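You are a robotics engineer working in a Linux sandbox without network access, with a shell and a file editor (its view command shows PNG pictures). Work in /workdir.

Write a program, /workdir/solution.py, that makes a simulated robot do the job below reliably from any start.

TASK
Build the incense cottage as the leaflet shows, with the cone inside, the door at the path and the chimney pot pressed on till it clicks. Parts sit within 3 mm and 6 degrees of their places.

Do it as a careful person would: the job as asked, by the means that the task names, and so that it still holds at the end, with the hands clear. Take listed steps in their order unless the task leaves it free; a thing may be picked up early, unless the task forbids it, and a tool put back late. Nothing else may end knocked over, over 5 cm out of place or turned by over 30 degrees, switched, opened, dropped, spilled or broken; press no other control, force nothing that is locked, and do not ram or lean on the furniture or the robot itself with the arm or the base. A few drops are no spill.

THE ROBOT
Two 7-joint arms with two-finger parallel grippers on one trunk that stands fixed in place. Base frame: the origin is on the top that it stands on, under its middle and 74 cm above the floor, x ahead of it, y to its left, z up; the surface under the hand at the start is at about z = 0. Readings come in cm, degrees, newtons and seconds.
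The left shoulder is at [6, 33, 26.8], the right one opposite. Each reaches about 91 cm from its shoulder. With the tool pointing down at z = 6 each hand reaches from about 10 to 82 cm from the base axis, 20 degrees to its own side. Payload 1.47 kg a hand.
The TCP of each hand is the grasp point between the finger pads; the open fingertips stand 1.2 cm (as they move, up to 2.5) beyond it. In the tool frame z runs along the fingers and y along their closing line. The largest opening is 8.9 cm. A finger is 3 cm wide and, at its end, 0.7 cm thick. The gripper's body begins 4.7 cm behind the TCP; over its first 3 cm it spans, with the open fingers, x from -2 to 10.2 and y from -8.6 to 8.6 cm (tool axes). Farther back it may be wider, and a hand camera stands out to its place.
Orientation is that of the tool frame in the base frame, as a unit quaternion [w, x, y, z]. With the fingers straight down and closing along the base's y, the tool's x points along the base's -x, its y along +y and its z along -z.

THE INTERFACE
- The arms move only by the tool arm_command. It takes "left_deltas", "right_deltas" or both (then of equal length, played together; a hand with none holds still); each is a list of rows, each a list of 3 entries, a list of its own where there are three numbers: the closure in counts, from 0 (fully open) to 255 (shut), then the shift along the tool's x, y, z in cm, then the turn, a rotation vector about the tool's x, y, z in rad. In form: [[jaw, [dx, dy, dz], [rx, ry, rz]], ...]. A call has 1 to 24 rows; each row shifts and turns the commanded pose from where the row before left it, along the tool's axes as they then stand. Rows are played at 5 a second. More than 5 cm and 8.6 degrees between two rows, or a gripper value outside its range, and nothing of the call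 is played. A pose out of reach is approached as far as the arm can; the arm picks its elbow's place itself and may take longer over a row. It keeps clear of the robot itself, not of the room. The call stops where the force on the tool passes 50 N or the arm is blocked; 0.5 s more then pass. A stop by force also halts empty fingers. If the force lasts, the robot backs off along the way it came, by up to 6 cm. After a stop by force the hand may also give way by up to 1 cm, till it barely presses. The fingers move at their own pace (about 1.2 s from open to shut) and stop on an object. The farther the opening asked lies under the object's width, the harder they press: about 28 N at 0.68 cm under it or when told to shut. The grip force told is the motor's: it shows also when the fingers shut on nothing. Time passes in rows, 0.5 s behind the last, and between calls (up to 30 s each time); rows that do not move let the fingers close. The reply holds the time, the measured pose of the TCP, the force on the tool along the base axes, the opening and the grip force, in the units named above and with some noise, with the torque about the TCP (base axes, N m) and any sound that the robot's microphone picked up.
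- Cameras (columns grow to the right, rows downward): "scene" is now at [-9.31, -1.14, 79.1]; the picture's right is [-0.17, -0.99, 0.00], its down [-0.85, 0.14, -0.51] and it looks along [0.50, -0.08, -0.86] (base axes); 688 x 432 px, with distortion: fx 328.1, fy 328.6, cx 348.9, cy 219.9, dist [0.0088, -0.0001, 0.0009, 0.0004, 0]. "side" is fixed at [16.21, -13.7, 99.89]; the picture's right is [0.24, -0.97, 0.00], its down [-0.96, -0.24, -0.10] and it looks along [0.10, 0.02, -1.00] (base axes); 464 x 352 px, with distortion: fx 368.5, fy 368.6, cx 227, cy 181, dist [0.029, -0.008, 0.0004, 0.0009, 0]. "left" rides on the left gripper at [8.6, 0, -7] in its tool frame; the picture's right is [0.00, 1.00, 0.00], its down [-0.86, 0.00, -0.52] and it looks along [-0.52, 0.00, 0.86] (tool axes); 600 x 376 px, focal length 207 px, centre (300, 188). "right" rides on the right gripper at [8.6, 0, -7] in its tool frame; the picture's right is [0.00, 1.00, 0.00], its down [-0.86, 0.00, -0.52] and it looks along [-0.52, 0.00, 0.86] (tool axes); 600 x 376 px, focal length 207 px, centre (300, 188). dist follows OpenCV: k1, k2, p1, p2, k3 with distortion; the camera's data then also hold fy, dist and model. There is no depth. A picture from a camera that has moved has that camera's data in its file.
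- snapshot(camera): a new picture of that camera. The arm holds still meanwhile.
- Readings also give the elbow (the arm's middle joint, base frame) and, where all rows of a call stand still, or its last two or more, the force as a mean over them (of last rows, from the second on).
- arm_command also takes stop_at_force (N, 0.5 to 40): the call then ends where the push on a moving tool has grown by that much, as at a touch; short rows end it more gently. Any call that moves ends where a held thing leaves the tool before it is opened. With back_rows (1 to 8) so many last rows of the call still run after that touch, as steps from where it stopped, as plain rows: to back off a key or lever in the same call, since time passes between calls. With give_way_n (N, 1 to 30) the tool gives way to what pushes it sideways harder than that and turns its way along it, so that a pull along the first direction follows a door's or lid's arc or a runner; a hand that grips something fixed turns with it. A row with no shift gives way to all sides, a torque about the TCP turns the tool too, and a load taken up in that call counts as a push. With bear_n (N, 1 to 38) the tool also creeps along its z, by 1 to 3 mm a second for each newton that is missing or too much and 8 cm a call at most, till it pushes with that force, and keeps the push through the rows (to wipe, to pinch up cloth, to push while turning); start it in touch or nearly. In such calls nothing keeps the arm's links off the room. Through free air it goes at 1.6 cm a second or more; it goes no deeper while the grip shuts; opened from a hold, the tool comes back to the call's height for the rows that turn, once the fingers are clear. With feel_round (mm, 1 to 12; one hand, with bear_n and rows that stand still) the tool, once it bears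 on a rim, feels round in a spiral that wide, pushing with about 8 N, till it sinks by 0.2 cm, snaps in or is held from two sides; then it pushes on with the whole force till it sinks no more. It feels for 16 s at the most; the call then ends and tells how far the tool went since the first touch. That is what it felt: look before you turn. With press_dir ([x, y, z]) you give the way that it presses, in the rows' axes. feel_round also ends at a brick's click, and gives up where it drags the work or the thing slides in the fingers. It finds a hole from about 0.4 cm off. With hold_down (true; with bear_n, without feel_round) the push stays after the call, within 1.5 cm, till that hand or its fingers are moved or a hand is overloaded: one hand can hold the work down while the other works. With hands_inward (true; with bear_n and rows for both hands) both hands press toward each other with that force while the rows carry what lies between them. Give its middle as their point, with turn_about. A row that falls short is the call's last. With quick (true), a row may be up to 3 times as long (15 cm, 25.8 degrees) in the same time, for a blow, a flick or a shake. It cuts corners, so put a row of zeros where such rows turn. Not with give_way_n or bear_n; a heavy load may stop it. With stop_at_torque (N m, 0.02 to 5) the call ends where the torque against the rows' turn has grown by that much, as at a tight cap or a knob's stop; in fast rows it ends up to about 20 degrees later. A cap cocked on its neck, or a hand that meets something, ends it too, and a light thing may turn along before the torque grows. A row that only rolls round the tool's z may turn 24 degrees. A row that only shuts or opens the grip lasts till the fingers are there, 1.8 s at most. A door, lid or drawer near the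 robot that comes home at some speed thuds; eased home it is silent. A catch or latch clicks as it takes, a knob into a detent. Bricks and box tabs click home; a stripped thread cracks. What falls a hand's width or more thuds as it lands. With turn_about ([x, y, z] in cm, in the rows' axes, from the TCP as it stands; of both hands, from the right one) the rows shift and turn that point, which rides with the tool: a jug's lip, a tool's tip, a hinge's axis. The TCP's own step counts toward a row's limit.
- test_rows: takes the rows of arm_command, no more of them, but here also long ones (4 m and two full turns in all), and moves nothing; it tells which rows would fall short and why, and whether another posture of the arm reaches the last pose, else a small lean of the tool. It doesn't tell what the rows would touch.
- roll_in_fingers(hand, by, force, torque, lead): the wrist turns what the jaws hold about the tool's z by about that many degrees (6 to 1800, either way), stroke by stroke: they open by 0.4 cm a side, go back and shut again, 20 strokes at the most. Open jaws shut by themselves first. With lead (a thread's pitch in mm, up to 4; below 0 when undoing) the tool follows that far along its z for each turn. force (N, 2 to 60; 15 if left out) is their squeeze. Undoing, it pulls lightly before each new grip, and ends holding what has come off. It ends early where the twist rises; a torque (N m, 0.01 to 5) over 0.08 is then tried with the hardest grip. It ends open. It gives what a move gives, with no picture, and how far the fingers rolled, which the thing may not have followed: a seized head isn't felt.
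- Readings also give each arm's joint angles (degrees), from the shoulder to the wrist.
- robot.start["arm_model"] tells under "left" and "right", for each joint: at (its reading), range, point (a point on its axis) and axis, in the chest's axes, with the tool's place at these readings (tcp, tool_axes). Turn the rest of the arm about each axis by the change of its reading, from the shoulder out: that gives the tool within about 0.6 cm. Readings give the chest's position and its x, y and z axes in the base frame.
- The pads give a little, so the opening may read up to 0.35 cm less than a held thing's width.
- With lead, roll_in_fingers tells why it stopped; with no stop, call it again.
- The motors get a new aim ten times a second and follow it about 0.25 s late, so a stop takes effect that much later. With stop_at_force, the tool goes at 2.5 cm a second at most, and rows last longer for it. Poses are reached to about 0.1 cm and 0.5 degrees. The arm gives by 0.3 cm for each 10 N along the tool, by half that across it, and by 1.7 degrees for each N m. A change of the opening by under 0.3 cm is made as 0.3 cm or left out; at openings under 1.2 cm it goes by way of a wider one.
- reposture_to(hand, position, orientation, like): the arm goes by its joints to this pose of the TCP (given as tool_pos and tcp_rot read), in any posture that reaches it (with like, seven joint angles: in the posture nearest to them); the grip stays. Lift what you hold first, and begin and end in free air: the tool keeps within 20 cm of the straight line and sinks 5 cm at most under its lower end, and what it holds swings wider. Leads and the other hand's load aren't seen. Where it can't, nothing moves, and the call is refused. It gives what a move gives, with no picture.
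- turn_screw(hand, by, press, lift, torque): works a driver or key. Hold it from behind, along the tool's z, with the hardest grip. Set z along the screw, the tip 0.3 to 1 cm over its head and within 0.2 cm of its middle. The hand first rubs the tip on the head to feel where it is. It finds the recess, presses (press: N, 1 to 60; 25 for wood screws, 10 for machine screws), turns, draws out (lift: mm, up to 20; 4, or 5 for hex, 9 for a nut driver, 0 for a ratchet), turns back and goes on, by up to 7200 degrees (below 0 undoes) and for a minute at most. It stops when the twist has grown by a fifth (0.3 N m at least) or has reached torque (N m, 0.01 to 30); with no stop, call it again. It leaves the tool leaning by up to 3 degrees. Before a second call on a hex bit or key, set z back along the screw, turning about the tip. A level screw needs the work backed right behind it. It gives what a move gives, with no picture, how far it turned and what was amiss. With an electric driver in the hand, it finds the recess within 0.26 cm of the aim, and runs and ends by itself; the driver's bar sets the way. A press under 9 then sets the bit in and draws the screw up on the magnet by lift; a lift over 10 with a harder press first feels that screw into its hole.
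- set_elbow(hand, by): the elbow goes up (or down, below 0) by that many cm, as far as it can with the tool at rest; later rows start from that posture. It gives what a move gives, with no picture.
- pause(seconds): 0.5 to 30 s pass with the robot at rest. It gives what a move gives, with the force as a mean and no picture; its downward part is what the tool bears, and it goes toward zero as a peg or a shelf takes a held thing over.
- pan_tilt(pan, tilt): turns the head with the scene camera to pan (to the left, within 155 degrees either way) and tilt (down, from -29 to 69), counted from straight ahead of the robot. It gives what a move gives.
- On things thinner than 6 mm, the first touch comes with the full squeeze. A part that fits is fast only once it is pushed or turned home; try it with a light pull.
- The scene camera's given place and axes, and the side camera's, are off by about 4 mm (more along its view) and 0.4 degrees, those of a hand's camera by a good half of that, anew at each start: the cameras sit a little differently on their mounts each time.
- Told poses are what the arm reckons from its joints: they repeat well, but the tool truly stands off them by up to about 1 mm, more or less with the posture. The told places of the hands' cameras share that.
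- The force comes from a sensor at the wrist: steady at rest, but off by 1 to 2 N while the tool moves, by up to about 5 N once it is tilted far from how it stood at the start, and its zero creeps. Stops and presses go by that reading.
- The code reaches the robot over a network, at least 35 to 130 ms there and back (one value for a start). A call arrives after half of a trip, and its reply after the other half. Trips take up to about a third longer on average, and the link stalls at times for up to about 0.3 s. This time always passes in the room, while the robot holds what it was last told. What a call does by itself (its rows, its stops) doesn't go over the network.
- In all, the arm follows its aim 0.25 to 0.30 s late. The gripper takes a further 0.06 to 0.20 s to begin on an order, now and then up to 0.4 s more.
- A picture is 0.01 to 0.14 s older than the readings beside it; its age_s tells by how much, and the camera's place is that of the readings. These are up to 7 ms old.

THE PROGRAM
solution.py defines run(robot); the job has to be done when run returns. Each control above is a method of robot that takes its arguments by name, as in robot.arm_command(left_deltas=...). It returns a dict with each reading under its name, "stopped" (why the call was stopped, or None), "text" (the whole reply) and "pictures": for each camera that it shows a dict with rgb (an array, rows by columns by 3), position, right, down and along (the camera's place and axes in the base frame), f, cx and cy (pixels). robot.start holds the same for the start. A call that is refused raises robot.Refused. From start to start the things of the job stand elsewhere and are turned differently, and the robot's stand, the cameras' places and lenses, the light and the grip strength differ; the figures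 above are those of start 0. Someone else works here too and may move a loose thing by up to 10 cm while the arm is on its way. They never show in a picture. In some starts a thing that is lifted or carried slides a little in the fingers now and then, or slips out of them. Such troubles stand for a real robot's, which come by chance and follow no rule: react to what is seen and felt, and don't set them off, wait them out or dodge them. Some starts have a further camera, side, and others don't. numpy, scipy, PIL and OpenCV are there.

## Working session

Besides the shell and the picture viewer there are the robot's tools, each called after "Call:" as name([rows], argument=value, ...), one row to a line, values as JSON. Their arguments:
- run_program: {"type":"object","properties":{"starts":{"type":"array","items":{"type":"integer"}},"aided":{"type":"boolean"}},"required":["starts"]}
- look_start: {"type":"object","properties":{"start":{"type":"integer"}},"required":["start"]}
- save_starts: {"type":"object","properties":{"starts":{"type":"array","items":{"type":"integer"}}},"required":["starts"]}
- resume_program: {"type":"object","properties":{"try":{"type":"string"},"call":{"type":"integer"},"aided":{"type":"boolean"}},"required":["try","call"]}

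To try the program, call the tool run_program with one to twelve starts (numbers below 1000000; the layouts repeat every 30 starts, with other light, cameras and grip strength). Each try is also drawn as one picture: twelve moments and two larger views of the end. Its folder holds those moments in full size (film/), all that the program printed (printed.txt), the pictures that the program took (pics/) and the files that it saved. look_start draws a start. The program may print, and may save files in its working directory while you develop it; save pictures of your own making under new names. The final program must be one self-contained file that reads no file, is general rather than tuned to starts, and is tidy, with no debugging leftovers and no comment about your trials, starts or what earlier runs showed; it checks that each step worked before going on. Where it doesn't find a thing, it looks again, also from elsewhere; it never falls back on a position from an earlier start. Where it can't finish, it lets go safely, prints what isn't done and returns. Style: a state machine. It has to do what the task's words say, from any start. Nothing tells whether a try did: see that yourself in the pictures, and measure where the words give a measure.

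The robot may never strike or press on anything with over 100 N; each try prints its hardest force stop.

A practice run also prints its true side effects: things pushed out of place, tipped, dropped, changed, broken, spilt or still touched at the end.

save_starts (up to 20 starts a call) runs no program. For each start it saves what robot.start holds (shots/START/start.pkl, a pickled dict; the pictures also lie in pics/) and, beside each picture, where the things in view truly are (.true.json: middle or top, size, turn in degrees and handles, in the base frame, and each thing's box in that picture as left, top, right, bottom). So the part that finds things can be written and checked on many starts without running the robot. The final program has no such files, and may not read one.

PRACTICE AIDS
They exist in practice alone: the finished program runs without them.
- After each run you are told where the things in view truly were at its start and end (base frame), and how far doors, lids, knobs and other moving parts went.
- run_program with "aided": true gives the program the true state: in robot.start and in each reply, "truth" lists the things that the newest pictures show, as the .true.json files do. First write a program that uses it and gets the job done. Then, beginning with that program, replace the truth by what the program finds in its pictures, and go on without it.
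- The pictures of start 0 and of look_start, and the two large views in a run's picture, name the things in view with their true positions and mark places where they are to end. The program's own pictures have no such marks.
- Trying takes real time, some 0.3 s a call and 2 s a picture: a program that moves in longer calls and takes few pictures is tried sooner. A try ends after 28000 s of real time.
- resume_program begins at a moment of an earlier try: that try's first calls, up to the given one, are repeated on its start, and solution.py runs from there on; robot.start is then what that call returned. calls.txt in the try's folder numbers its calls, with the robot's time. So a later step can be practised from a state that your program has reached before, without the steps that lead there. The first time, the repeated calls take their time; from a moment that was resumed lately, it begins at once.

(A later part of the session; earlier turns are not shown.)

```bash
cd /workdir && cat src/a_geom.py src/b_kit.py
```

```text
import collections
import functools
import itertools
import re

import cv2
import numpy as np
from scipy.spatial import ConvexHull
from scipy.spatial.transform import Rotation

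# ------------------------------------------------------------------ geometry
# Lengths are in cm, angles in degrees; a pose is a 4 x 4 matrix.

X, Y, Z = np.eye(3)


def pose(place=(0, 0, 0), turn=None):
    out = np.eye(4)
    out[:3, 3] = place
    if turn is not None:
        out[:3, :3] = turn
    return out


def rot(axis, degrees):
    return Rotation.from_rotvec(np.asarray(axis, float) * np.radians(degrees)).as_matrix()


def flat(x, y, z, yaw):
    return pose((x, y, z), rot(Z, yaw))


def shifted(at, by):
    return pose(at[:3, 3] + by, at[:3, :3])


def inverse(at):
    return pose(-at[:3, :3].T @ at[:3, 3], at[:3, :3].T)


def carry(at, points):
    return np.asarray(points, float) @ at[:3, :3].T + at[:3, 3]


def rotvec(turn):
    return Rotation.from_matrix(turn).as_rotvec()


def twist(six):
    """The pose of a shift (cm) and a rotation vector (rad)."""
    return pose(six[:3], Rotation.from_rotvec(six[3:]).as_matrix())


def yaw_of(at):
    return np.degrees(np.arctan2(at[1, 0], at[0, 0]))


def wrap(angle, period=360.0):
    return (angle + period / 2) % period - period / 2


def norm(v, axis=-1):
    return np.linalg.norm(v, axis=axis)


def unit(v):
    v = np.asarray(v, float)
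    return v / np.maximum(norm(v), 1e-9)[..., None]


def between(a, b):
    """The angle between two directions."""
    return np.degrees(np.arccos(np.clip(unit(a) @ unit(b), -1, 1)))


def turn_onto(a, b):
    """The least turn that takes one direction to another."""
    return rot(unit(np.cross(a, b)), between(a, b))


def first(entry):
    return entry[0]


def apart(a, b):
    """Distance and angle between two poses."""
    return norm(a[:3, 3] - b[:3, 3]), np.degrees(norm(rotvec(a[:3, :3].T @ b[:3, :3])))


class Solid:
    """A convex body: its corners, its bounding planes and its edges."""

    def __init__(self, corners):
        self.corners = np.array(corners, float)
        hull = ConvexHull(self.corners)
        self.planes = np.unique(hull.equations.round(5) + 0.0, axis=0)
        self.facets = self.corners[hull.simplices]
        self.edges = []
        for i, (facet, others) in enumerate(zip(hull.simplices, hull.neighbors)):
            for k, j in enumerate(others):
                n1, n2 = hull.equations[[i, j], :3]
                if i < j and n1 @ n2 < 0.9999:
                    self.edges.append((*self.corners[np.delete(facet, k)], n1, n2))

    def depth(self, points):
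        """Signed distance of the points from the surface (never too large), negative inside."""
        return (points @ self.planes[:, :3].T + self.planes[:, 3]).max(axis=-1)

    def scatter(self, step):
        """Points strewn over the surface, about a step apart."""
        a, b, c = self.facets.transpose(1, 0, 2)
        area = norm(np.cross(b - a, c - a)) / 2
        random = np.random.default_rng(0)
        picks = random.choice(len(area), int(area.sum() / step ** 2) + 1, p=area / area.sum())
        return (self.facets[picks] * random.dirichlet((1, 1, 1), len(picks))[..., None]).sum(axis=1)

    def hides(self, eye, points, slack=0.03):
        """Whether the solid stands between the eye and each point."""
        start = self.planes[:, :3] @ eye + self.planes[:, 3] + slack
        rate = (points - eye) @ self.planes[:, :3].T
        cut = -start / np.where(np.abs(rate) < 1e-9, 1e-9, rate)
        enter = np.where(rate < -1e-9, cut, 0).max(axis=1)
        leave = np.where(rate >= -1e-9, cut, 1).min(axis=1)
        return np.maximum(enter, 0) < np.minimum(leave, 1)


def box(x0, x1, y0, y1, z0, z1):
    return Solid(list(itertools.product((x0, x1), (y0, y1), (z0, z1))))


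def plate(outline, thickness):
    """A convex outline in x and z, thick along y."""
    return Solid([(x, y, z) for x, z in outline for y in (-thickness / 2, thickness / 2)])


def circle(radius, z, x=0.0, y=0.0, sides=24):
    angles = np.arange(sides) * 2 * np.pi / sides
    return [(x + radius * np.cos(a), y + radius * np.sin(a), z) for a in angles]


def turned(*profile):
    """A round body from (radius, z) pairs."""
    return Solid([p for radius, z in profile for p in circle(radius, z)])


def oblong(x, y, length, width, z):
    return [(x + a * length / 2, y + b * width / 2, z) for a, b in ((-1, -1), (1, -1), (1, 1), (-1, 1))]


def thin_out(points, count):
    return points[np.linspace(0, len(points) - 1, min(count, len(points))).astype(int)]


class Shape:
    """A thing's model: convex solids, and marks (outlines drawn on a face, with that face's normal).

    It is kept as points along its edges, for fitting, and points on its faces, for finding.
    """

    def __init__(self, colour, solids, marks=(), step=0.25):
        self.colour, self.solids = colour, solids
        self.corners = np.vstack([s.corners for s in solids])
        self.middle = (self.corners.min(axis=0) + self.corners.max(axis=0)) / 2
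        self.radius = norm(self.corners - self.middle).max()
        lines = [edge for solid in solids for edge in solid.edges]
        for outline, normal in marks:
            ring = np.array(outline, float)
            lines += [(a, b, normal, normal) for a, b in zip(ring, np.roll(ring, -1, axis=0))]
        rows = []
        for a, b, n1, n2 in lines:
            count = max(1, round(norm(b - a) / step))
            rows += [(a + (b - a) * (k + 0.5) / count, unit(b - a), n1, n2) for k in range(count)]
        point, along, n1, n2 = np.array(rows).transpose(1, 0, 2)
        side = unit(n1 - n2) * 0.02
        bare = (self.depth(point + 0.01 * n1 - side) > 0) & (self.depth(point + 0.01 * n2 + side) > 0)
        bare &= (self.depth(point + 0.01 * n1 + side) > 0) & (self.depth(point + 0.01 * n2 - side) > 0)
        self.point, self.along, self.n1, self.n2 = point[bare], along[bare], n1[bare], n2[bare]
        bend = (self.n1 * self.n2).sum(axis=1)
        self.is_mark = bend > 0.99995
        self.is_sharp = (bend < 0.85) | self.is_mark
        self.skin = np.vstack([self.point[~self.is_mark]] + [s.scatter(2 * step) for s in solids])
        self.skin = self.skin[self.depth(self.skin) > -0.01]

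    def depth(self, points):
        return np.min([s.depth(points) for s in self.solids], axis=0)

    def hides(self, at, eye, points):
        """Whether the shape stands between the eye and each point."""
        back = inverse(at)
        eye, points = carry(back, eye), carry(back, points)
        near = norm(np.cross(unit(points - eye), self.middle - eye)) < self.radius
        if near.any():
            near[near] = np.any([s.hides(eye, points[near]) for s in self.solids], axis=0)
        return near


def resting(shape, turn, place):
    """The pose, turned so, with the shape's middle over a place and its lowest point at that height."""
    return pose(place - turn @ shape.middle * (1, 1, 0) - (shape.corners @ turn[2]).min() * Z, turn)


ROOMY = 2.0


def gap(shape, at, other, other_at):
    """About how far two things are apart, up to ROOMY."""
    least = ROOMY
    if norm(carry(at, shape.middle) - carry(other_at, other.middle)) < shape.radius + other.radius + ROOMY:
        for a, b, a_in_b in ((shape, other, inverse(other_at) @ at), (other, shape, inverse(at) @ other_at)):
            points = carry(a_in_b, a.skin)
            near = ((points > b.corners.min(axis=0) - ROOMY) & (points < b.corners.max(axis=0) + ROOMY)).all(axis=1)
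            least = b.depth(points[near]).min(initial=least)
    return least


# ------------------------------------------------------------------- the kit
# Walls and firs lie in their x-z plane, with z = 0 at the shoulder above the tab.

THICK, TAB, WALL_HEIGHT = 0.9, 0.85, 6.6
BASE_TOP, RACK_TOP = 2.4, 2.0
HOUSE = (-3.2, 1.4)


def tab(width):
    return box(-width / 2, width / 2, -THICK / 2, THICK / 2, -TAB, 0)


def wall(width, tab_width, openings):
    marks = [([(x0, side * THICK / 2, z0), (x1, side * THICK / 2, z0), (x1, side * THICK / 2, z1),
               (x0, side * THICK / 2, z1)], side * Y) for x0, x1, z0, z1 in openings for side in (-1, 1)]
    return Shape("pale", [box(-width / 2, width / 2, -THICK / 2, THICK / 2, 0, WALL_HEIGHT), tab(tab_width)], marks)


def panes(middle):
    return [(middle + a, middle + b, z0, z1)
            for a, b in ((-1.15, -0.2), (0.2, 1.15)) for z0, z1 in ((2.5, 3.6), (4.0, 5.1))]


def fir(half, height, tab_width):
    tiers = [plate([(s * w * half, z * height) for w, z in ((low, z0), (high, z1)) for s in (-1, 1)], THICK)
             for low, high, z0, z1 in ((1.0, 0.5, 0, 0.32), (0.76, 0.32, 0.32, 0.645), (0.54, 0.095, 0.645, 1))]
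    return Shape("green", tiers + [tab(tab_width)], step=0.2)


def base_shape():
    outline = [(a * x, b * y) for a in (-1, 1) for b in (-1, 1) for x, y in ((9.7, 7.5), (10.5, 6.7))]
    x, y = HOUSE
    slots = [(x, y + 3.55, 5.7, 1), (x, y - 3.55, 5.7, 1), (x + 4.75, y, 1, 4.1), (x - 4.75, y, 1, 4.1),
             (6.8, 4.0, 2.3, 1), (7.6, -2.5, 1.5, 1)]
    stones = [(-3.2, -3.7, 2, 0.9), (-2.9, -5.0, 2, 0.9), (-3.3, -6.3, 2, 0.9)]
    marks = [oblong(*slot, BASE_TOP) for slot in slots + stones] + [circle(1.46, BASE_TOP, x, y)]
    return Shape("pale", [Solid([(a, b, z) for a, b in outline for z in (0, BASE_TOP)])],
                 [(mark, Z) for mark in marks], step=0.35)


def rack_shape(slots):
    return Shape(None, [box(-5, 5, -8, 8, 0, RACK_TOP)],
                 [(oblong(0, y, length, 1, RACK_TOP), Z) for y, length in slots], step=0.4)


def roof_shape():
    gable = [(x, s * y, z) for x in (-5.7, 5.7) for s in (-1, 1) for y, z in ((4.62, 0.68), (4.62, 1.05), (0, 3.95))]
    return Shape("red", [Solid(gable), box(-4.2, 4.2, -3.0, 3.0, 0, 0.7), box(-1.3, 1.3, -1.3, 1.3, 2.9, 6.37),
                         turned((0.79, 6.37), (0.79, 7.05), (0.52, 7.25))])


BASE = base_shape()
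CUP = Shape("gold", [turned((1.25, 0), (1.37, 0.12), (1.37, 2.2))], [(circle(0.96, 2.21), Z)])
CONE = Shape("purple", [turned((0.66, 0), (0.78, 0.12), (0.78, 0.67), (0.3, 3.4))], step=0.15)
POT = Shape("orange", [turned((1.07, 0), (1.07, 2.0)), turned((1.05, 1.85), (1.2, 2.35), (1.2, 2.48))],
            [(circle(0.8, 2.5), Z)])
ROOF = roof_shape()
WINDOWS, DOOR = panes(-2.05) + panes(2.05), [(-1.2, 1.2, 0.3, 4.85), (-3.35, -2.05, 3.1, 4.8), (2.05, 3.35, 3.1, 4.8)]
WINDOW_WALL, DOOR_WALL, END_WALL = wall(8.4, 5.6, WINDOWS), wall(8.4, 5.6, DOOR), wall(8.0, 4.0, panes(0))
OPENINGS = {WINDOW_WALL: WINDOWS, DOOR_WALL: DOOR, END_WALL: panes(0)}
TALL_FIR = fir(2.3, 8.8, 2.2)
SHORT_FIR = fir(1.8, 5.8, 1.4)
TABS = {WINDOW_WALL: 5.6, DOOR_WALL: 5.6, END_WALL: 4.0, TALL_FIR: 2.2, SHORT_FIR: 1.4}
RACK_SLOTS = ((-5.2, 5.7), (0, 5.7), (5.2, 2.3)), ((-5.2, 4.1), (0, 4.1), (5.2, 1.5))
RACKS = {rack_shape(slots): slots for slots in RACK_SLOTS}

# What else is in the way: the table, the leaflet, unknown things beside the kit, and the robot itself.
TABLE = Shape(None, [box(-100, 100, -100, 100, -5, 0)], step=50)
LEAFLET = Shape(None, [plate([(0, 0), (12, 26.5), (20, 26.5), (20, 0)], 140)], step=6)
UNKNOWN = Shape(None, [box(-30, 30, 0, 40, 0, 12)], step=6)
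POLE = Shape(None, [turned((8, 0), (8, 19)), box(-12, 3, -3, 3, 0, 60)], step=4)
COLUMN = Shape(None, [turned((6.4, 0), (6.4, 1.5)), turned((5.2, 0), (5.2, 30))], step=3)
ROBOT = [(POLE, pose()), (COLUMN, pose((6, 33, 0))), (COLUMN, pose((6, -33, 0)))]
KEEP_OUT = Shape(None, [turned((7.4, 0), (7.4, 12))], step=3), pose((6, -33, 0))

# ----------------------------------------------------------------- the hands

FULL_OPENING = 8.9


def tip_reach(opening):
    """How far beyond the TCP the fingertips stand: the fingers swing on links of 5.5 cm."""
    return np.sqrt(5.5 ** 2 - (opening / 2 - 0.9) ** 2) - 3.0


@functools.lru_cache(maxsize=None)
def hand_shape(millimetres, camera):
    """Fingers, links and housing in the tool frame, with or without the camera on its bracket."""
    tip, half = tip_reach(millimetres / 10), millimetres / 20
    solids = [Solid([(a * x, b * y, z) for a in (-1, 1) for b in (-1, 1)
                     for x, y, z in ((2.7, 5.2, -6.3), (3.9, 5.6, -13.0), (4.3, 4.3, -29.0))])]
    for side in (-1, 1):
        for width, outline in (
                (1.55, [(half, tip), (half + 0.7, tip), (half + 0.7, tip - 4.3), (half, tip - 4.3)]),
                (0.9, [(half, tip - 0.9), (half + 1.25, tip - 0.9), (half + 1.25, tip - 4.3), (half, tip - 4.3)]),
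                (1.5, [(half + 0.2, tip - 4.1), (half + 1.6, tip - 3.9), (half + 3.6, tip - 5.7),
                       (half + 3.9, tip - 6.6), (5.2, -9.6), (1.2, -7.4)])):
            solids.append(Solid([(x, side * y, z) for x in (-width, width) for y, z in outline]))
    if camera:
        solids += [box(7.0, 10.8, -2.2, 2.2, -10.0, -6.0), box(3.0, 9.0, -1.0, 1.0, -14.0, -8.0),
                   box(-6.5, -3.5, -1.5, 1.5, -14.0, -9.0)]
    return Shape(None, solids, step=0.5)


def hand(opening, camera=True):
    return hand_shape(int(round(np.clip(opening, 0, FULL_OPENING) * 10)), camera)
```

```bash
cd /workdir && cat src/c_vision.py src/d_motion.py
```

```text
# -------------------------------------------------------------------- seeing

# Each colour is a choice of ranges: hue, saturation, and brightness relative to the base's grey.
COLOURS = {
    "pale": [((-999, 999), (-1, 0.17), (0.42, 9))],
    "white": [((-999, 999), (-1, 0.17), (1.13, 9))],
    None: [((-999, 999), (-9, 9), (-9, 9))],
    "gold": [((27, 58), (0.56, 2), (0.15, 9)), ((41, 62), (0.35, 2), (0.5, 9)), ((33, 70), (0.12, 2), (1.25, 9))],
    "purple": [((250, 315), (0.2, 0.8), (0.15, 9))],
    "green": [((85, 146), (0.15, 0.6), (0.15, 9))],
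    "red": [((2, 17), (0.36, 0.8), (0.22, 9))],
    "orange": [((-5, 26), (0.63, 2), (-1, 9)), ((12, 30), (0.38, 2), (1.0, 9))],
}


class Camera:
    """What has been learnt of a hand camera: how it sits on its mount, and how it sees the base's grey."""

    def __init__(self):
        self.correction = np.zeros(6)
        self.grey = np.full(3, 160.0)
        self.calibrated = False


class Picture:
    """A hand camera's picture, with the pose and opening of the hand that took it."""

    def __init__(self, data, camera, tool, opening):
        self.camera, self.tool, self.opening = camera, tool, opening
        self.rgb = cv2.GaussianBlur(np.asarray(data["rgb"], np.float32), (0, 0), 0.6)
        u, _, vt = np.linalg.svd(np.column_stack([data["right"], data["down"], data["along"]]))
        self.told = pose(data["position"], u @ vt)
        self.focal = np.array([data["f"], data.get("fy", data["f"])])
        self.centre = np.array([data["cx"], data["cy"]]) - 0.5
        self.size = np.array(self.rgb.shape[1::-1])
        self.refresh()

    def refresh(self):
        """Take over the camera's present calibration."""
        self.eye = self.told @ twist(self.camera.correction)
        self.maps = {}
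        self.covered = np.zeros(self.rgb.shape[:2], np.uint8)
        self.cover(hand(self.opening, False), self.tool, 3 if self.camera.calibrated else 15)

    def balance(self):
        """A first guess at the camera's grey: the colour of the palest things in view."""
        rgb = self.rgb[(self.covered == 0) & (self.rgb.max(axis=2) < 250)]
        self.camera.grey = 0.9 * np.median(rgb[rgb.min(axis=1) >= np.percentile(rgb.min(axis=1), 90)], axis=0)

    def cover(self, shape, at, margin):
        """Leave out the pixels of a thing that rides with the camera."""
        self.covered |= cv2.dilate(self.silhouette(shape, at), np.ones((margin, margin)))

    def pixels(self, in_camera):
        return in_camera[..., :2] / np.maximum(in_camera[..., 2:], 0.2) * self.focal + self.centre

    def project(self, points):
        return self.pixels(carry(inverse(self.eye), points))

    def silhouette(self, shape, at):
        mask = np.zeros(self.rgb.shape[:2], np.uint8)
        for solid in shape.solids:
            corners = carry(inverse(self.eye) @ at, solid.corners)
            ahead, behind = corners[corners[:, 2] > 1], corners[corners[:, 2] <= 1]
            cuts = [a + (b - a) * (a[2] - 1) / (a[2] - b[2]) for a in ahead for b in behind]
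            if len(ahead):
                outline = np.int32(np.round(8 * self.pixels(np.array([*ahead, *cuts]))))
                cv2.fillConvexPoly(mask, cv2.convexHull(outline), 1, shift=3)
        return mask

    def at(self, image, pixels):
        index = np.clip(np.rint(pixels), 0, self.size - 1).astype(np.int32)
        return image[index[..., 1], index[..., 0]]

    def shows(self, pixels):
        """Whether these pixels lie in the picture and are not covered by the hand."""
        return ((pixels > 2) & (pixels < self.size - 3)).all(axis=-1) & (self.at(self.covered, pixels) == 0)

    def sees(self, points, others):
        """Whether these points are in view, and not behind one of the other things."""
        seen = self.shows(self.project(points))
        for other, other_at in others:
            seen[seen] = ~other.hides(other_at, self.eye[:3, 3], points[seen])
        return seen

    def colour(self, name):
        """For each pixel, how well it has this colour: 0 to 1."""
        if name not in self.maps:
            hsv = cv2.cvtColor(np.float32(self.rgb / self.camera.grey / 2), cv2.COLOR_RGB2HSV)
            values = (hsv[..., 0] + 30) % 360 - 30, hsv[..., 1], 2 * hsv[..., 2]
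            self.maps[name] = np.max([
                np.min([np.clip(0.5 + np.minimum(v - low, high - v) / soft, 0, 1)
                        for v, (low, high), soft in zip(values, ranges, (4, 0.1, 0.15))], axis=0)
                for ranges in COLOURS[name]], axis=0).astype(np.float32)
        return self.maps[name]

    def outline(self, shape, at, others=()):
        """The shape's edge points that can be seen: their indices, pixels, and normals in the picture.

        A normal points out of the shape where the edge is part of its silhouette, which is also told.
        """
        eye, turn = self.eye[:3, 3], at[:3, :3]
        points = carry(at, shape.point)
        view = (eye - points) @ turn
        front1, front2 = (shape.n1 * view).sum(axis=1) > 0, (shape.n2 * view).sum(axis=1) > 0
        rim = front1 != front2
        steep = (shape.n1 * unit(view)).sum(axis=1) > 0.25
        wanted = rim | (front1 & shape.is_sharp & (steep | ~shape.is_mark))
        index = np.flatnonzero(wanted & (points[:, 2] > -0.3))
        index = index[self.sees(points[index], [(shape, at), *others])]
        pixels = self.project(points[index])
        normals = unit(self.project(points[index] + 0.01 * shape.along[index] @ turn.T) - pixels)[:, ::-1] * (1, -1)
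        outward = self.project(points[index] + 0.01 * (shape.n1 + shape.n2)[index] @ turn.T) - pixels
        normals *= np.where((normals * outward).sum(axis=1) < 0, -1, 1)[:, None]
        return index, pixels, normals, rim[index]

    def edges(self, pixels, normals, rim, colour, reach):
        """Seek an edge along each normal; gives its offset in pixels and its strength."""
        if not len(pixels):
            return np.zeros(0), np.zeros(0)
        steps = np.arange(-reach - 1, reach + 1.01, 0.5)
        line = pixels[:, None] + steps[:, None] * normals[:, None]
        aside = (normals[:, ::-1] * (1, -1))[:, None]

        def across(image):
            return sum(cv2.remap(image, np.float32(line + k * aside), None, cv2.INTER_CUBIC,
                                 borderMode=cv2.BORDER_REPLICATE) for k in (-1, 0, 1)) / 3

        rgb, own = across(self.rgb), across(self.colour(colour))
        rise = norm(rgb[:, 2:] - rgb[:, :-2])
        rise = np.hypot(rise, 25 * rim[:, None] * np.maximum(own[:, :-2] - own[:, 2:], 0))
        before, here, after = rise[:, :-2], rise[:, 1:-1], rise[:, 2:]
        peaks = np.where((here > before) & (here >= after) & self.shows(line[:, 2:-2]), here, 0)
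        best = (np.sqrt(peaks) * np.exp(-0.5 * (steps[2:-2] / reach) ** 2)).argmax(axis=1)
        a, b, c, strength = (v[np.arange(len(best)), best] for v in (before, here, after, peaks))
        return steps[2:-2][best] + np.clip(0.25 * (a - c) / np.minimum(a - 2 * b + c, -1e-6), -0.3, 0.3), strength


EDGE_STRENGTH = 5.0


def votes(normals):
    """Weights for edge points, 1 on average, such that the edges of each direction count alike."""
    weights = 1 / (3 + ((normals @ normals.T) ** 8).sum(axis=1))
    return weights * len(weights) / max(weights.sum(), 1e-9)


def adjust(scene, sigma, reaches):
    """Find the numbers for which models' edges lie best on the pictures' edges.

    scene(numbers) lists (picture, its eye, shape, its pose, the things that may hide it).
    The numbers are expected near zero, within sigma. Gives them and their covariance.
    """
    sigma = np.asarray(sigma, float)
    numbers, prior = np.zeros(len(sigma)), np.diag(sigma ** -2)
    weight_sum = prior
    for reach in reaches:
        matches = []
        for picture, eye, shape, at, others in scene(numbers):
            picture.eye = eye
            index, pixels, normals, rim = picture.outline(shape, at, others)
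            offset, strength = picture.edges(pixels, normals, rim, shape.colour, reach)
            good = strength > EDGE_STRENGTH
            matches.append((shape.point[index[good]], (pixels + offset[:, None] * normals)[good], normals[good],
                            (votes(normals) * np.minimum(strength / 15, 1))[good]))

        def misses(trial):
            return np.concatenate([((picture.pixels(carry(inverse(eye) @ at, points)) - found) * normals).sum(axis=1)
                                   for (picture, eye, _, at, _), (points, found, normals, _)
                                   in zip(scene(trial), matches)])

        miss, trust = misses(numbers), np.concatenate([m[3] for m in matches])
        slope = np.column_stack([(misses(numbers + step) - miss) / 1e-4 for step in 1e-4 * np.eye(len(sigma))])
        step = np.zeros(len(sigma))
        for scale in reach * np.array([2, 1, 0.7, 0.5, 0.4, 0.4]):
            weighted = slope.T * trust / (1 + ((miss + slope @ step) / scale) ** 2) ** 2
            weight_sum = weighted @ slope + prior
            step = -np.linalg.solve(weight_sum, weighted @ miss + prior @ numbers)
        numbers = numbers + step
    return numbers, np.linalg.inv(weight_sum)


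def nudged(at, frame, numbers):
    """A pose shifted along and turned about the axes of a frame."""
    return frame @ twist(numbers) @ inverse(frame) @ at


# How far a pose may be off: shifts in cm, then turns in rad.
STANDING = (1.0, 1.0, 0.004, 1e-4, 1e-4, 0.2)
UPRIGHT = (1.0, 1.0, 0.1, 1e-4, 1e-4, 0.2)
ANYHOW = (1.0, 1.0, 1.0, 0.3, 0.3, 0.3)
IN_SEAT = (0.04, 0.04, 0.04, 0.005, 0.005, 0.01)


def fit(pictures, shape, at, others=(), sigma=STANDING, frame=None):
    """The pose near the given one that fits the pictures best. sigma is told in a frame, or at the shape's middle."""
    frame = pose(carry(at, shape.middle)) if frame is None else frame

    def scene(numbers):
        moved = nudged(at, frame, numbers)
        return [(picture, picture.eye, shape, moved, others) for picture in pictures]

    return nudged(at, frame, adjust(scene, sigma, (7, 4.5, 2.5, 1.5, 1.5))[0])


def evidence(pictures, shape, at, others=()):
    """How well the pictures bear out a pose, 0 to 1: edges where it has them, and its colour (or glare) within.

    Gives None where they show too little of that place to tell.
    """
    on_edge, weights, coloured, in_view = [], [], [], 0
    points = carry(at, shape.middle + 0.9 * (thin_out(shape.skin, 200) - shape.middle))
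    for picture in pictures:
        index, pixels, normals, rim = picture.outline(shape, at, others)
        offset, strength = picture.edges(pixels, normals, rim, shape.colour, 2.0)
        on_edge.append((np.abs(offset) < 1.0) & (strength > EDGE_STRENGTH))
        weights.append(votes(normals) * np.where(rim | shape.is_mark[index] | on_edge[-1], 1, 0.3))
        seen = picture.sees(points, others)
        pixels = picture.project(points[seen])
        glare = picture.at(picture.rgb, pixels).max(axis=1, initial=0) > 240
        coloured.append(np.maximum(picture.at(picture.colour(shape.colour), pixels), glare))
        in_view = max(in_view, seen.mean())
    on_edge, coloured = np.concatenate(on_edge), np.concatenate(coloured)
    if len(on_edge) < (15 if in_view > 0.25 else 60) or not len(coloured):
        return None
    return float(np.average(on_edge, weights=np.concatenate(weights)) * min(1.0, coloured.mean() / 0.7))


def calibrate(camera, pictures, base, others):
    """Find how the camera sits on its mount from pictures of the base; gives the base's pose."""
    def placed(numbers):
        return nudged(base, pose(base[:3, 3]), [*numbers[6:8], -base[2, 3], 0, 0, numbers[8]])

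    def scene(numbers):
        correction = twist(camera.correction + numbers[:6])
        return [(picture, picture.told @ correction, BASE, placed(numbers), others) for picture in pictures]

    numbers, _ = adjust(scene, [0.3] * 3 + [0.005] * 3 + [1, 1, 0.1], (9, 6, 4, 2.5, 1.5, 1.5))
    base = placed(numbers)
    camera.correction = camera.correction + numbers[:6]
    camera.calibrated = True
    plain = carry(base, [(x, y, BASE_TOP) for x in np.arange(3, 9.5, 0.5) for y in (-6, -5, -4, -1, 0, 1, 2, 6)])
    greys = []
    for picture in pictures:
        picture.refresh()
        pixels = picture.project(plain)
        greys.append(picture.at(picture.rgb, pixels[picture.shows(pixels)]))
    if sum(map(len, greys)):
        camera.grey = np.median(np.vstack(greys), axis=0)
    return base


def face_match(pictures, at, others):
    """For each kind of wall, how well its openings match where the face of a wall at this pose is not plain."""
    x, z = (v.ravel() for v in np.meshgrid(np.arange(-3.6, 3.7, 0.15), np.arange(1.5, 6.1, 0.15)))
    holes = np.array([np.any([(x > x0) & (x < x1) & (z > z0) & (z < z1) for x0, x1, z0, z1 in openings], axis=0)
                      for openings in OPENINGS.values()])
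    basis = np.column_stack([x ** 0, x, z, x * x, x * z, z * z])
    total, area_sum = np.zeros(len(holes)), 300.0
    for picture in pictures:
        side = np.sign(carry(inverse(at), picture.eye[:3, 3])[1])
        points = carry(at, np.column_stack([x, np.full_like(x, side * THICK / 2), z]))
        seen = picture.sees(points, others)
        if seen.mean() > 0.7:
            pixels = picture.project(points)
            rgb, plain = picture.at(picture.rgb, pixels), seen & ~holes.any(axis=0)
            stray = np.sqrt(norm(rgb - basis @ np.linalg.lstsq(basis[plain], rgb[plain], rcond=None)[0]))
            area = cv2.contourArea(cv2.convexHull(np.float32(pixels[seen])))
            total += area * np.nan_to_num(np.corrcoef(stray[seen], holes[:, seen])[0, 1:])
            area_sum += area
    return dict(zip(OPENINGS, total / area_sum))


class Search:
    """Seeks a shape by its colour, among the things that are known.

    Pixels that show a thing of its colour tell nothing; nor does the want of colour where a thing may hide it.
    Against the base, which is pale too, a wall shows only where it is brighter.
    """

    def __init__(self, pictures, shape, known):
        self.pictures, self.shape = pictures, shape
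        self.gap = float(np.clip(shape.radius * 0.07, 0.25, 0.7))
        self.inner = shape.middle + 0.85 * (thin_out(shape.skin, 40) - shape.middle)
        self.border = thin_out(np.flatnonzero(~shape.is_mark), 120)
        self.maps, self.telling = [], []
        for picture in pictures:
            colour, telling = picture.colour(shape.colour).copy(), np.float32(picture.covered == 0)
            telling[[0, -1]] = telling[:, [0, -1]] = 0
            for other, at in known:
                inside = picture.silhouette(other, at) > 0
                if other is BASE and shape.colour == "pale":
                    colour[inside] = picture.colour("white")[inside]
                    telling[inside] *= np.maximum(colour[inside], 0.4)
                elif other.colour == shape.colour or other is LEAFLET:
                    telling[inside] = 0
                elif other not in (BASE, *RACKS):
                    telling[inside] *= colour[inside] > 0.5
            self.maps.append(colour * (telling > 0))
            self.telling.append(telling)

    def mean(self, images, points_and_weights):
        """The images' mean over sets of points (for each picture its own), and how many points tell."""
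        total, count = 0, 0
        for picture, image, mask, (points, weights) in zip(self.pictures, images, self.telling, points_and_weights):
            pixels = picture.project(points)
            seen = picture.at(mask, pixels) * weights
            total, count = total + (picture.at(image, pixels) * seen).sum(axis=-1), count + seen.sum(axis=-1)
        return total / np.maximum(count, 1), count

    def score(self, poses, gap):
        """Poses score by the shape's colour on its faces and just within its outline, and the want of it outside."""
        shape, scores = self.shape, np.zeros(len(poses))
        points = self.inner @ poses[:, :3, :3].transpose(0, 2, 1) + poses[:, None, :3, 3]
        inside, count = self.mean(self.maps, itertools.repeat((points, 1.0)))
        keep = (inside > 0.45) & (count > 0.6 * len(self.inner))
        points, n1, n2, along = (v[self.border] @ poses[keep, :3, :3].transpose(0, 2, 1)
                                 for v in (shape.point, shape.n1, shape.n2, shape.along))
        points += poses[keep, None, :3, 3]
        within, beyond = [], []
        for picture in self.pictures:
            view = picture.eye[:3, 3] - points
            out = unit(np.cross(along, view))
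            out *= gap * np.sign((out * (n1 + n2)).sum(axis=-1, keepdims=True))
            rim = 1.0 * (((n1 * view).sum(axis=-1) > 0) != ((n2 * view).sum(axis=-1) > 0))
            within.append((points - 0.6 * out, rim))
            beyond.append((points + out, rim))
        scores[keep] = (inside[keep] + self.mean(self.maps, within)[0]) / 2 - 0.8 * self.mean(self.maps, beyond)[0]
        return scores * count / (count + 0.3 * len(self.inner))

    def climb(self, at, sigma):
        """Better a pose by random trials, in ever smaller steps."""
        random = np.random.default_rng(0)
        for share in (0.6, 0.5, 0.4, 0.3, 0.2, 0.15):
            steps = random.normal(size=(int(25 * sum(s > 0.15 for s in sigma)), 6)) * sigma * share
            steps[0] = 0
            trials = np.array([nudged(at, pose(carry(at, self.shape.middle)), step) for step in steps])
            scores = self.score(trials, self.gap * (0.3 + 1.5 * share))
            at = trials[scores.argmax()]
        return scores.max(), at

    def poses(self, rests, low, high, sigma, count):
        """Likely poses, the best first: within sigma of one of the rests (poses at x = y = 0), between two corners."""
        (x0, y0), (x1, y1) = low, high
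        step, middle = 1.6 * self.gap, self.shape.middle
        grid = np.array([(x, y, 0) for x in np.arange(x0, x1, step) for y in np.arange(y0, y1, step)]).reshape(-1, 3)
        grown = [cv2.dilate(image, np.ones((7, 7))) for image in self.maps]
        found, likely = [], {}
        for rest in rests:
            x, y, z = carry(rest, middle)
            if round(z * 2) not in likely:
                likely[round(z * 2)] = grid[self.mean(grown, itertools.repeat((grid[:, None] + z * Z, 1.0)))[0] > 0.55]
            trials = np.repeat(rest[None], len(likely[round(z * 2)]), axis=0)
            trials[:, :3, 3] += likely[round(z * 2)] - (x, y, 0)
            scores = self.score(trials, 1.3 * self.gap)
            found += [(scores[k], trials[k]) for k in np.argsort(-scores)[:30] if scores[k] > 0.25]
        best = []
        for _, at in sorted(found, key=lambda entry: -entry[0]):
            if len(best) < count and all(norm(carry(at, middle) - carry(other, middle)) > 0.3 * self.shape.radius + 0.6
                                         or apart(at, other)[1] > 40 for other in best):
                best.append(at)
        return [at for _, at in sorted((self.climb(at, sigma) for at in best), key=lambda entry: -entry[0])]


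# -------------------------------------------------------------------- moving

DOWN = np.diag([-1.0, 1.0, -1.0])
STILL = [0.0, 0.0, 0.0]
WRIST = 24.7


def pointing_down(yaw):
    return rot(Z, yaw) @ DOWN


def yaw_and_lean(at):
    """Split a tool's orientation into a yaw and, after it, a lean about a level axis (a rotation vector)."""
    axis = np.cross(-Z, at[:3, 2])
    lean = unit(axis) * np.radians(between(-Z, at[:3, 2]))
    return yaw_of(Rotation.from_rotvec(-lean).as_matrix() @ at[:3, :3] @ DOWN), lean


def blend(a, b, share):
    turn = Rotation.from_rotvec(share * rotvec(a[:3, :3].T @ b[:3, :3])).as_matrix()
    return pose(a[:3, 3] + share * (b[:3, 3] - a[:3, 3]), a[:3, :3] @ turn)


def at_height(at, z):
    return shifted(at, (z - at[2, 3]) * Z)


def raised(at, by):
    return shifted(at, by * Z)


def descent(goal, height):
    return [raised(goal, z) for z in np.linspace(height, 0, 5)[1:]]


def thin_way(poses):
    return [poses[k] for k in np.unique(np.linspace(0, len(poses) - 1, 8).round().astype(int))]


class Link:
    """The robot, its latest readings, and the sounds that it has heard."""

    def __init__(self, robot):
        self.robot, self.readings = robot, robot.start
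        self.heard = []

    def call(self, control, **arguments):
        self.readings = getattr(self.robot, control)(**arguments)
        self.heard += re.findall("[a-z]+", str(self.readings.get("heard") or ""))
        return self.readings


class Arm:
    """One arm with its hand and camera. aim is the pose that it was last told."""

    def __init__(self, link, name):
        self.link, self.name = link, name
        self.side = 1 if name == "left" else -1
        self.shoulder = np.array([6.0, 33.0 * self.side, 26.8])
        self.camera = Camera()
        self.aim = self.tool
        self.jaw = 0
        self.settled = False

    def reading(self, what):
        return self.link.readings[f"{self.name}_{what}"]

    @property
    def tool(self):
        w, x, y, z = self.reading("tcp_rot")
        return pose(self.reading("tool_pos"), Rotation.from_quat([x, y, z, w]).as_matrix())

    @property
    def opening(self):
        return self.reading("opening")

    @property
    def force(self):
        return np.array(self.reading("ft_force"))

    def rows(self, start, poses, step, turn):
        """Rows that lead from start through the poses, none longer than step and turn."""
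        rows = []
        for goal in poses:
            distance, angle = apart(start, goal)
            count = max(1, int(np.ceil(max(distance / step, angle / turn) - 1e-6)))
            way = [blend(start, goal, k / count) for k in range(count + 1)]
            for a, b in zip(way, way[1:]):
                move = inverse(a) @ b
                rows.append([self.jaw, move[:3, 3].tolist(), rotvec(move[:3, :3]).tolist()])
            start = goal
        return rows

    def play(self, rows, **options):
        return self.link.call("arm_command", **{self.name + "_deltas": rows}, **options)

    def follow(self, poses, step=3.0, turn=8.0, settle=False, **options):
        """Move through the poses. Gives why the move was stopped, or None."""
        rows = self.rows(self.aim, poses, step, turn) + [[self.jaw, STILL, STILL]] * (2 if settle else 0)
        for k in range(0, len(rows), 24):
            stopped = self.play(rows[k:k + 24], **options)["stopped"]
            if stopped:
                self.aim, self.settled = self.tool, False
                return stopped
        self.aim, self.settled = poses[-1], settle
        distance, angle = apart(self.aim, self.tool)
        if distance > 1.4 + 0.06 * norm(self.force) or angle > 6:
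            log("SHORT", round(distance, 2), round(angle, 1))
            self.aim = self.tool
            return "fell short"
        if settle and angle < 2:
            self.aim = blend(self.aim, self.tool, 0.6)
        return None

    def feel_round(self):
        """Feel for the hole with a held part that bears on its rim."""
        self.play([[self.jaw, STILL, STILL]] * 2, bear_n=8, feel_round=4, press_dir=(-self.tool[2, :3]).tolist())
        self.aim, self.settled = self.tool, False

    def lift_to(self, z):
        self.follow([at_height(self.aim, max(z, self.aim[2, 3]))])

    def keep_elbow_up(self):
        if self.reading("elbow")[2] < 40:
            try:
                self.link.call("set_elbow", hand=self.name, by=20)
                log("SET elbow", self.reading("elbow"))
            except self.link.robot.Refused:
                pass

    def leave_column(self):
        """Draw away from the arm's own column: close by it, the arm goes neither up nor down."""
        out = (self.tool[:3, 3] - self.shoulder) * (1, 1, 0)
        if norm(out) < 14:
            self.follow([shifted(self.tool, 1.5 * (unit(out) + Z))])

    def set_opening(self, opening):
        self.jaw = int(np.clip(round(255 * (1 - opening / FULL_OPENING)), 0, 255))
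        self.play([[self.jaw, STILL, STILL]])

    def look(self):
        if not self.settled:
            self.link.call("pause", seconds=0.5)
            self.settled = True
        data = self.link.robot.snapshot(camera=self.name)["pictures"][self.name]
        return Picture(data, self.camera, self.tool, self.opening)

    def polar(self, at):
        """A tool pose seen from the shoulder: bearing, radius and height of the wrist, roll, and lean.

        Roll is the tool's yaw less the bearing; the last joint allows it from about 0 to 360.
        """
        yaw, lean = yaw_and_lean(at)
        wrist = at[:3, 3] - WRIST * at[:3, 2] - self.shoulder
        bearing = np.degrees(np.arctan2(wrist[1], wrist[0]))
        return np.array([bearing, norm(wrist[:2]), at[2, 3], (yaw - bearing) % 360, *lean])

    def arc(self, start, goal, from_here=True):
        """Poses from start to goal that swing round the shoulder and keep the last joint within its range."""
        a, b = self.polar(start), self.polar(goal)
        if from_here:
            a[3] -= 360 * round((a[3] - 180 - self.side * self.reading("joint angles")[6]) / 360)
        turn = abs(b[0] + b[3] - a[0] - a[3]) + np.degrees(norm(b[4:] - a[4:]))
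        count = int(max(apart(start, goal)[0] / 2.7, turn / 7.5)) + 1
        poses = []
        for k in range(1, count + 1):
            bearing, radius, z, roll, *lean = a + (b - a) * k / count
            axes = Rotation.from_rotvec(lean).as_matrix() @ pointing_down(bearing + roll)
            poses.append(at_height(pose(self.shoulder + radius * rot(Z, bearing)[:, 0] + WRIST * axes[:, 2], axes), z))
        return poses

    def strain(self, at):
        """A cost for how near a pose is to the ends of the arm's reach or of the last joint's range."""
        stretch = norm(at[:3, 3] - WRIST * at[:3, 2] - self.shoulder)
        radius = norm((at[:3, 3] - self.shoulder)[:2])
        off_middle = abs(self.polar(at)[3] - 170)
        return ((max(0, stretch - 64) ** 2 + max(0, 26 - stretch) ** 2) / 12 + 2 * max(0, 20.5 - stretch) ** 2
                + max(0, 15 - radius) ** 2 / 3 + max(0, off_middle - 125) ** 2 / 150)

    def reaches(self, poses):
        """Whether the arm can follow these poses from where it is."""
        rows = self.rows(self.aim, poses, 100, 100)
        try:
            return "fall short" not in self.link.robot.test_rows(**{self.name + "_deltas": rows})["text"]
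        except self.link.robot.Refused:
            return False
```

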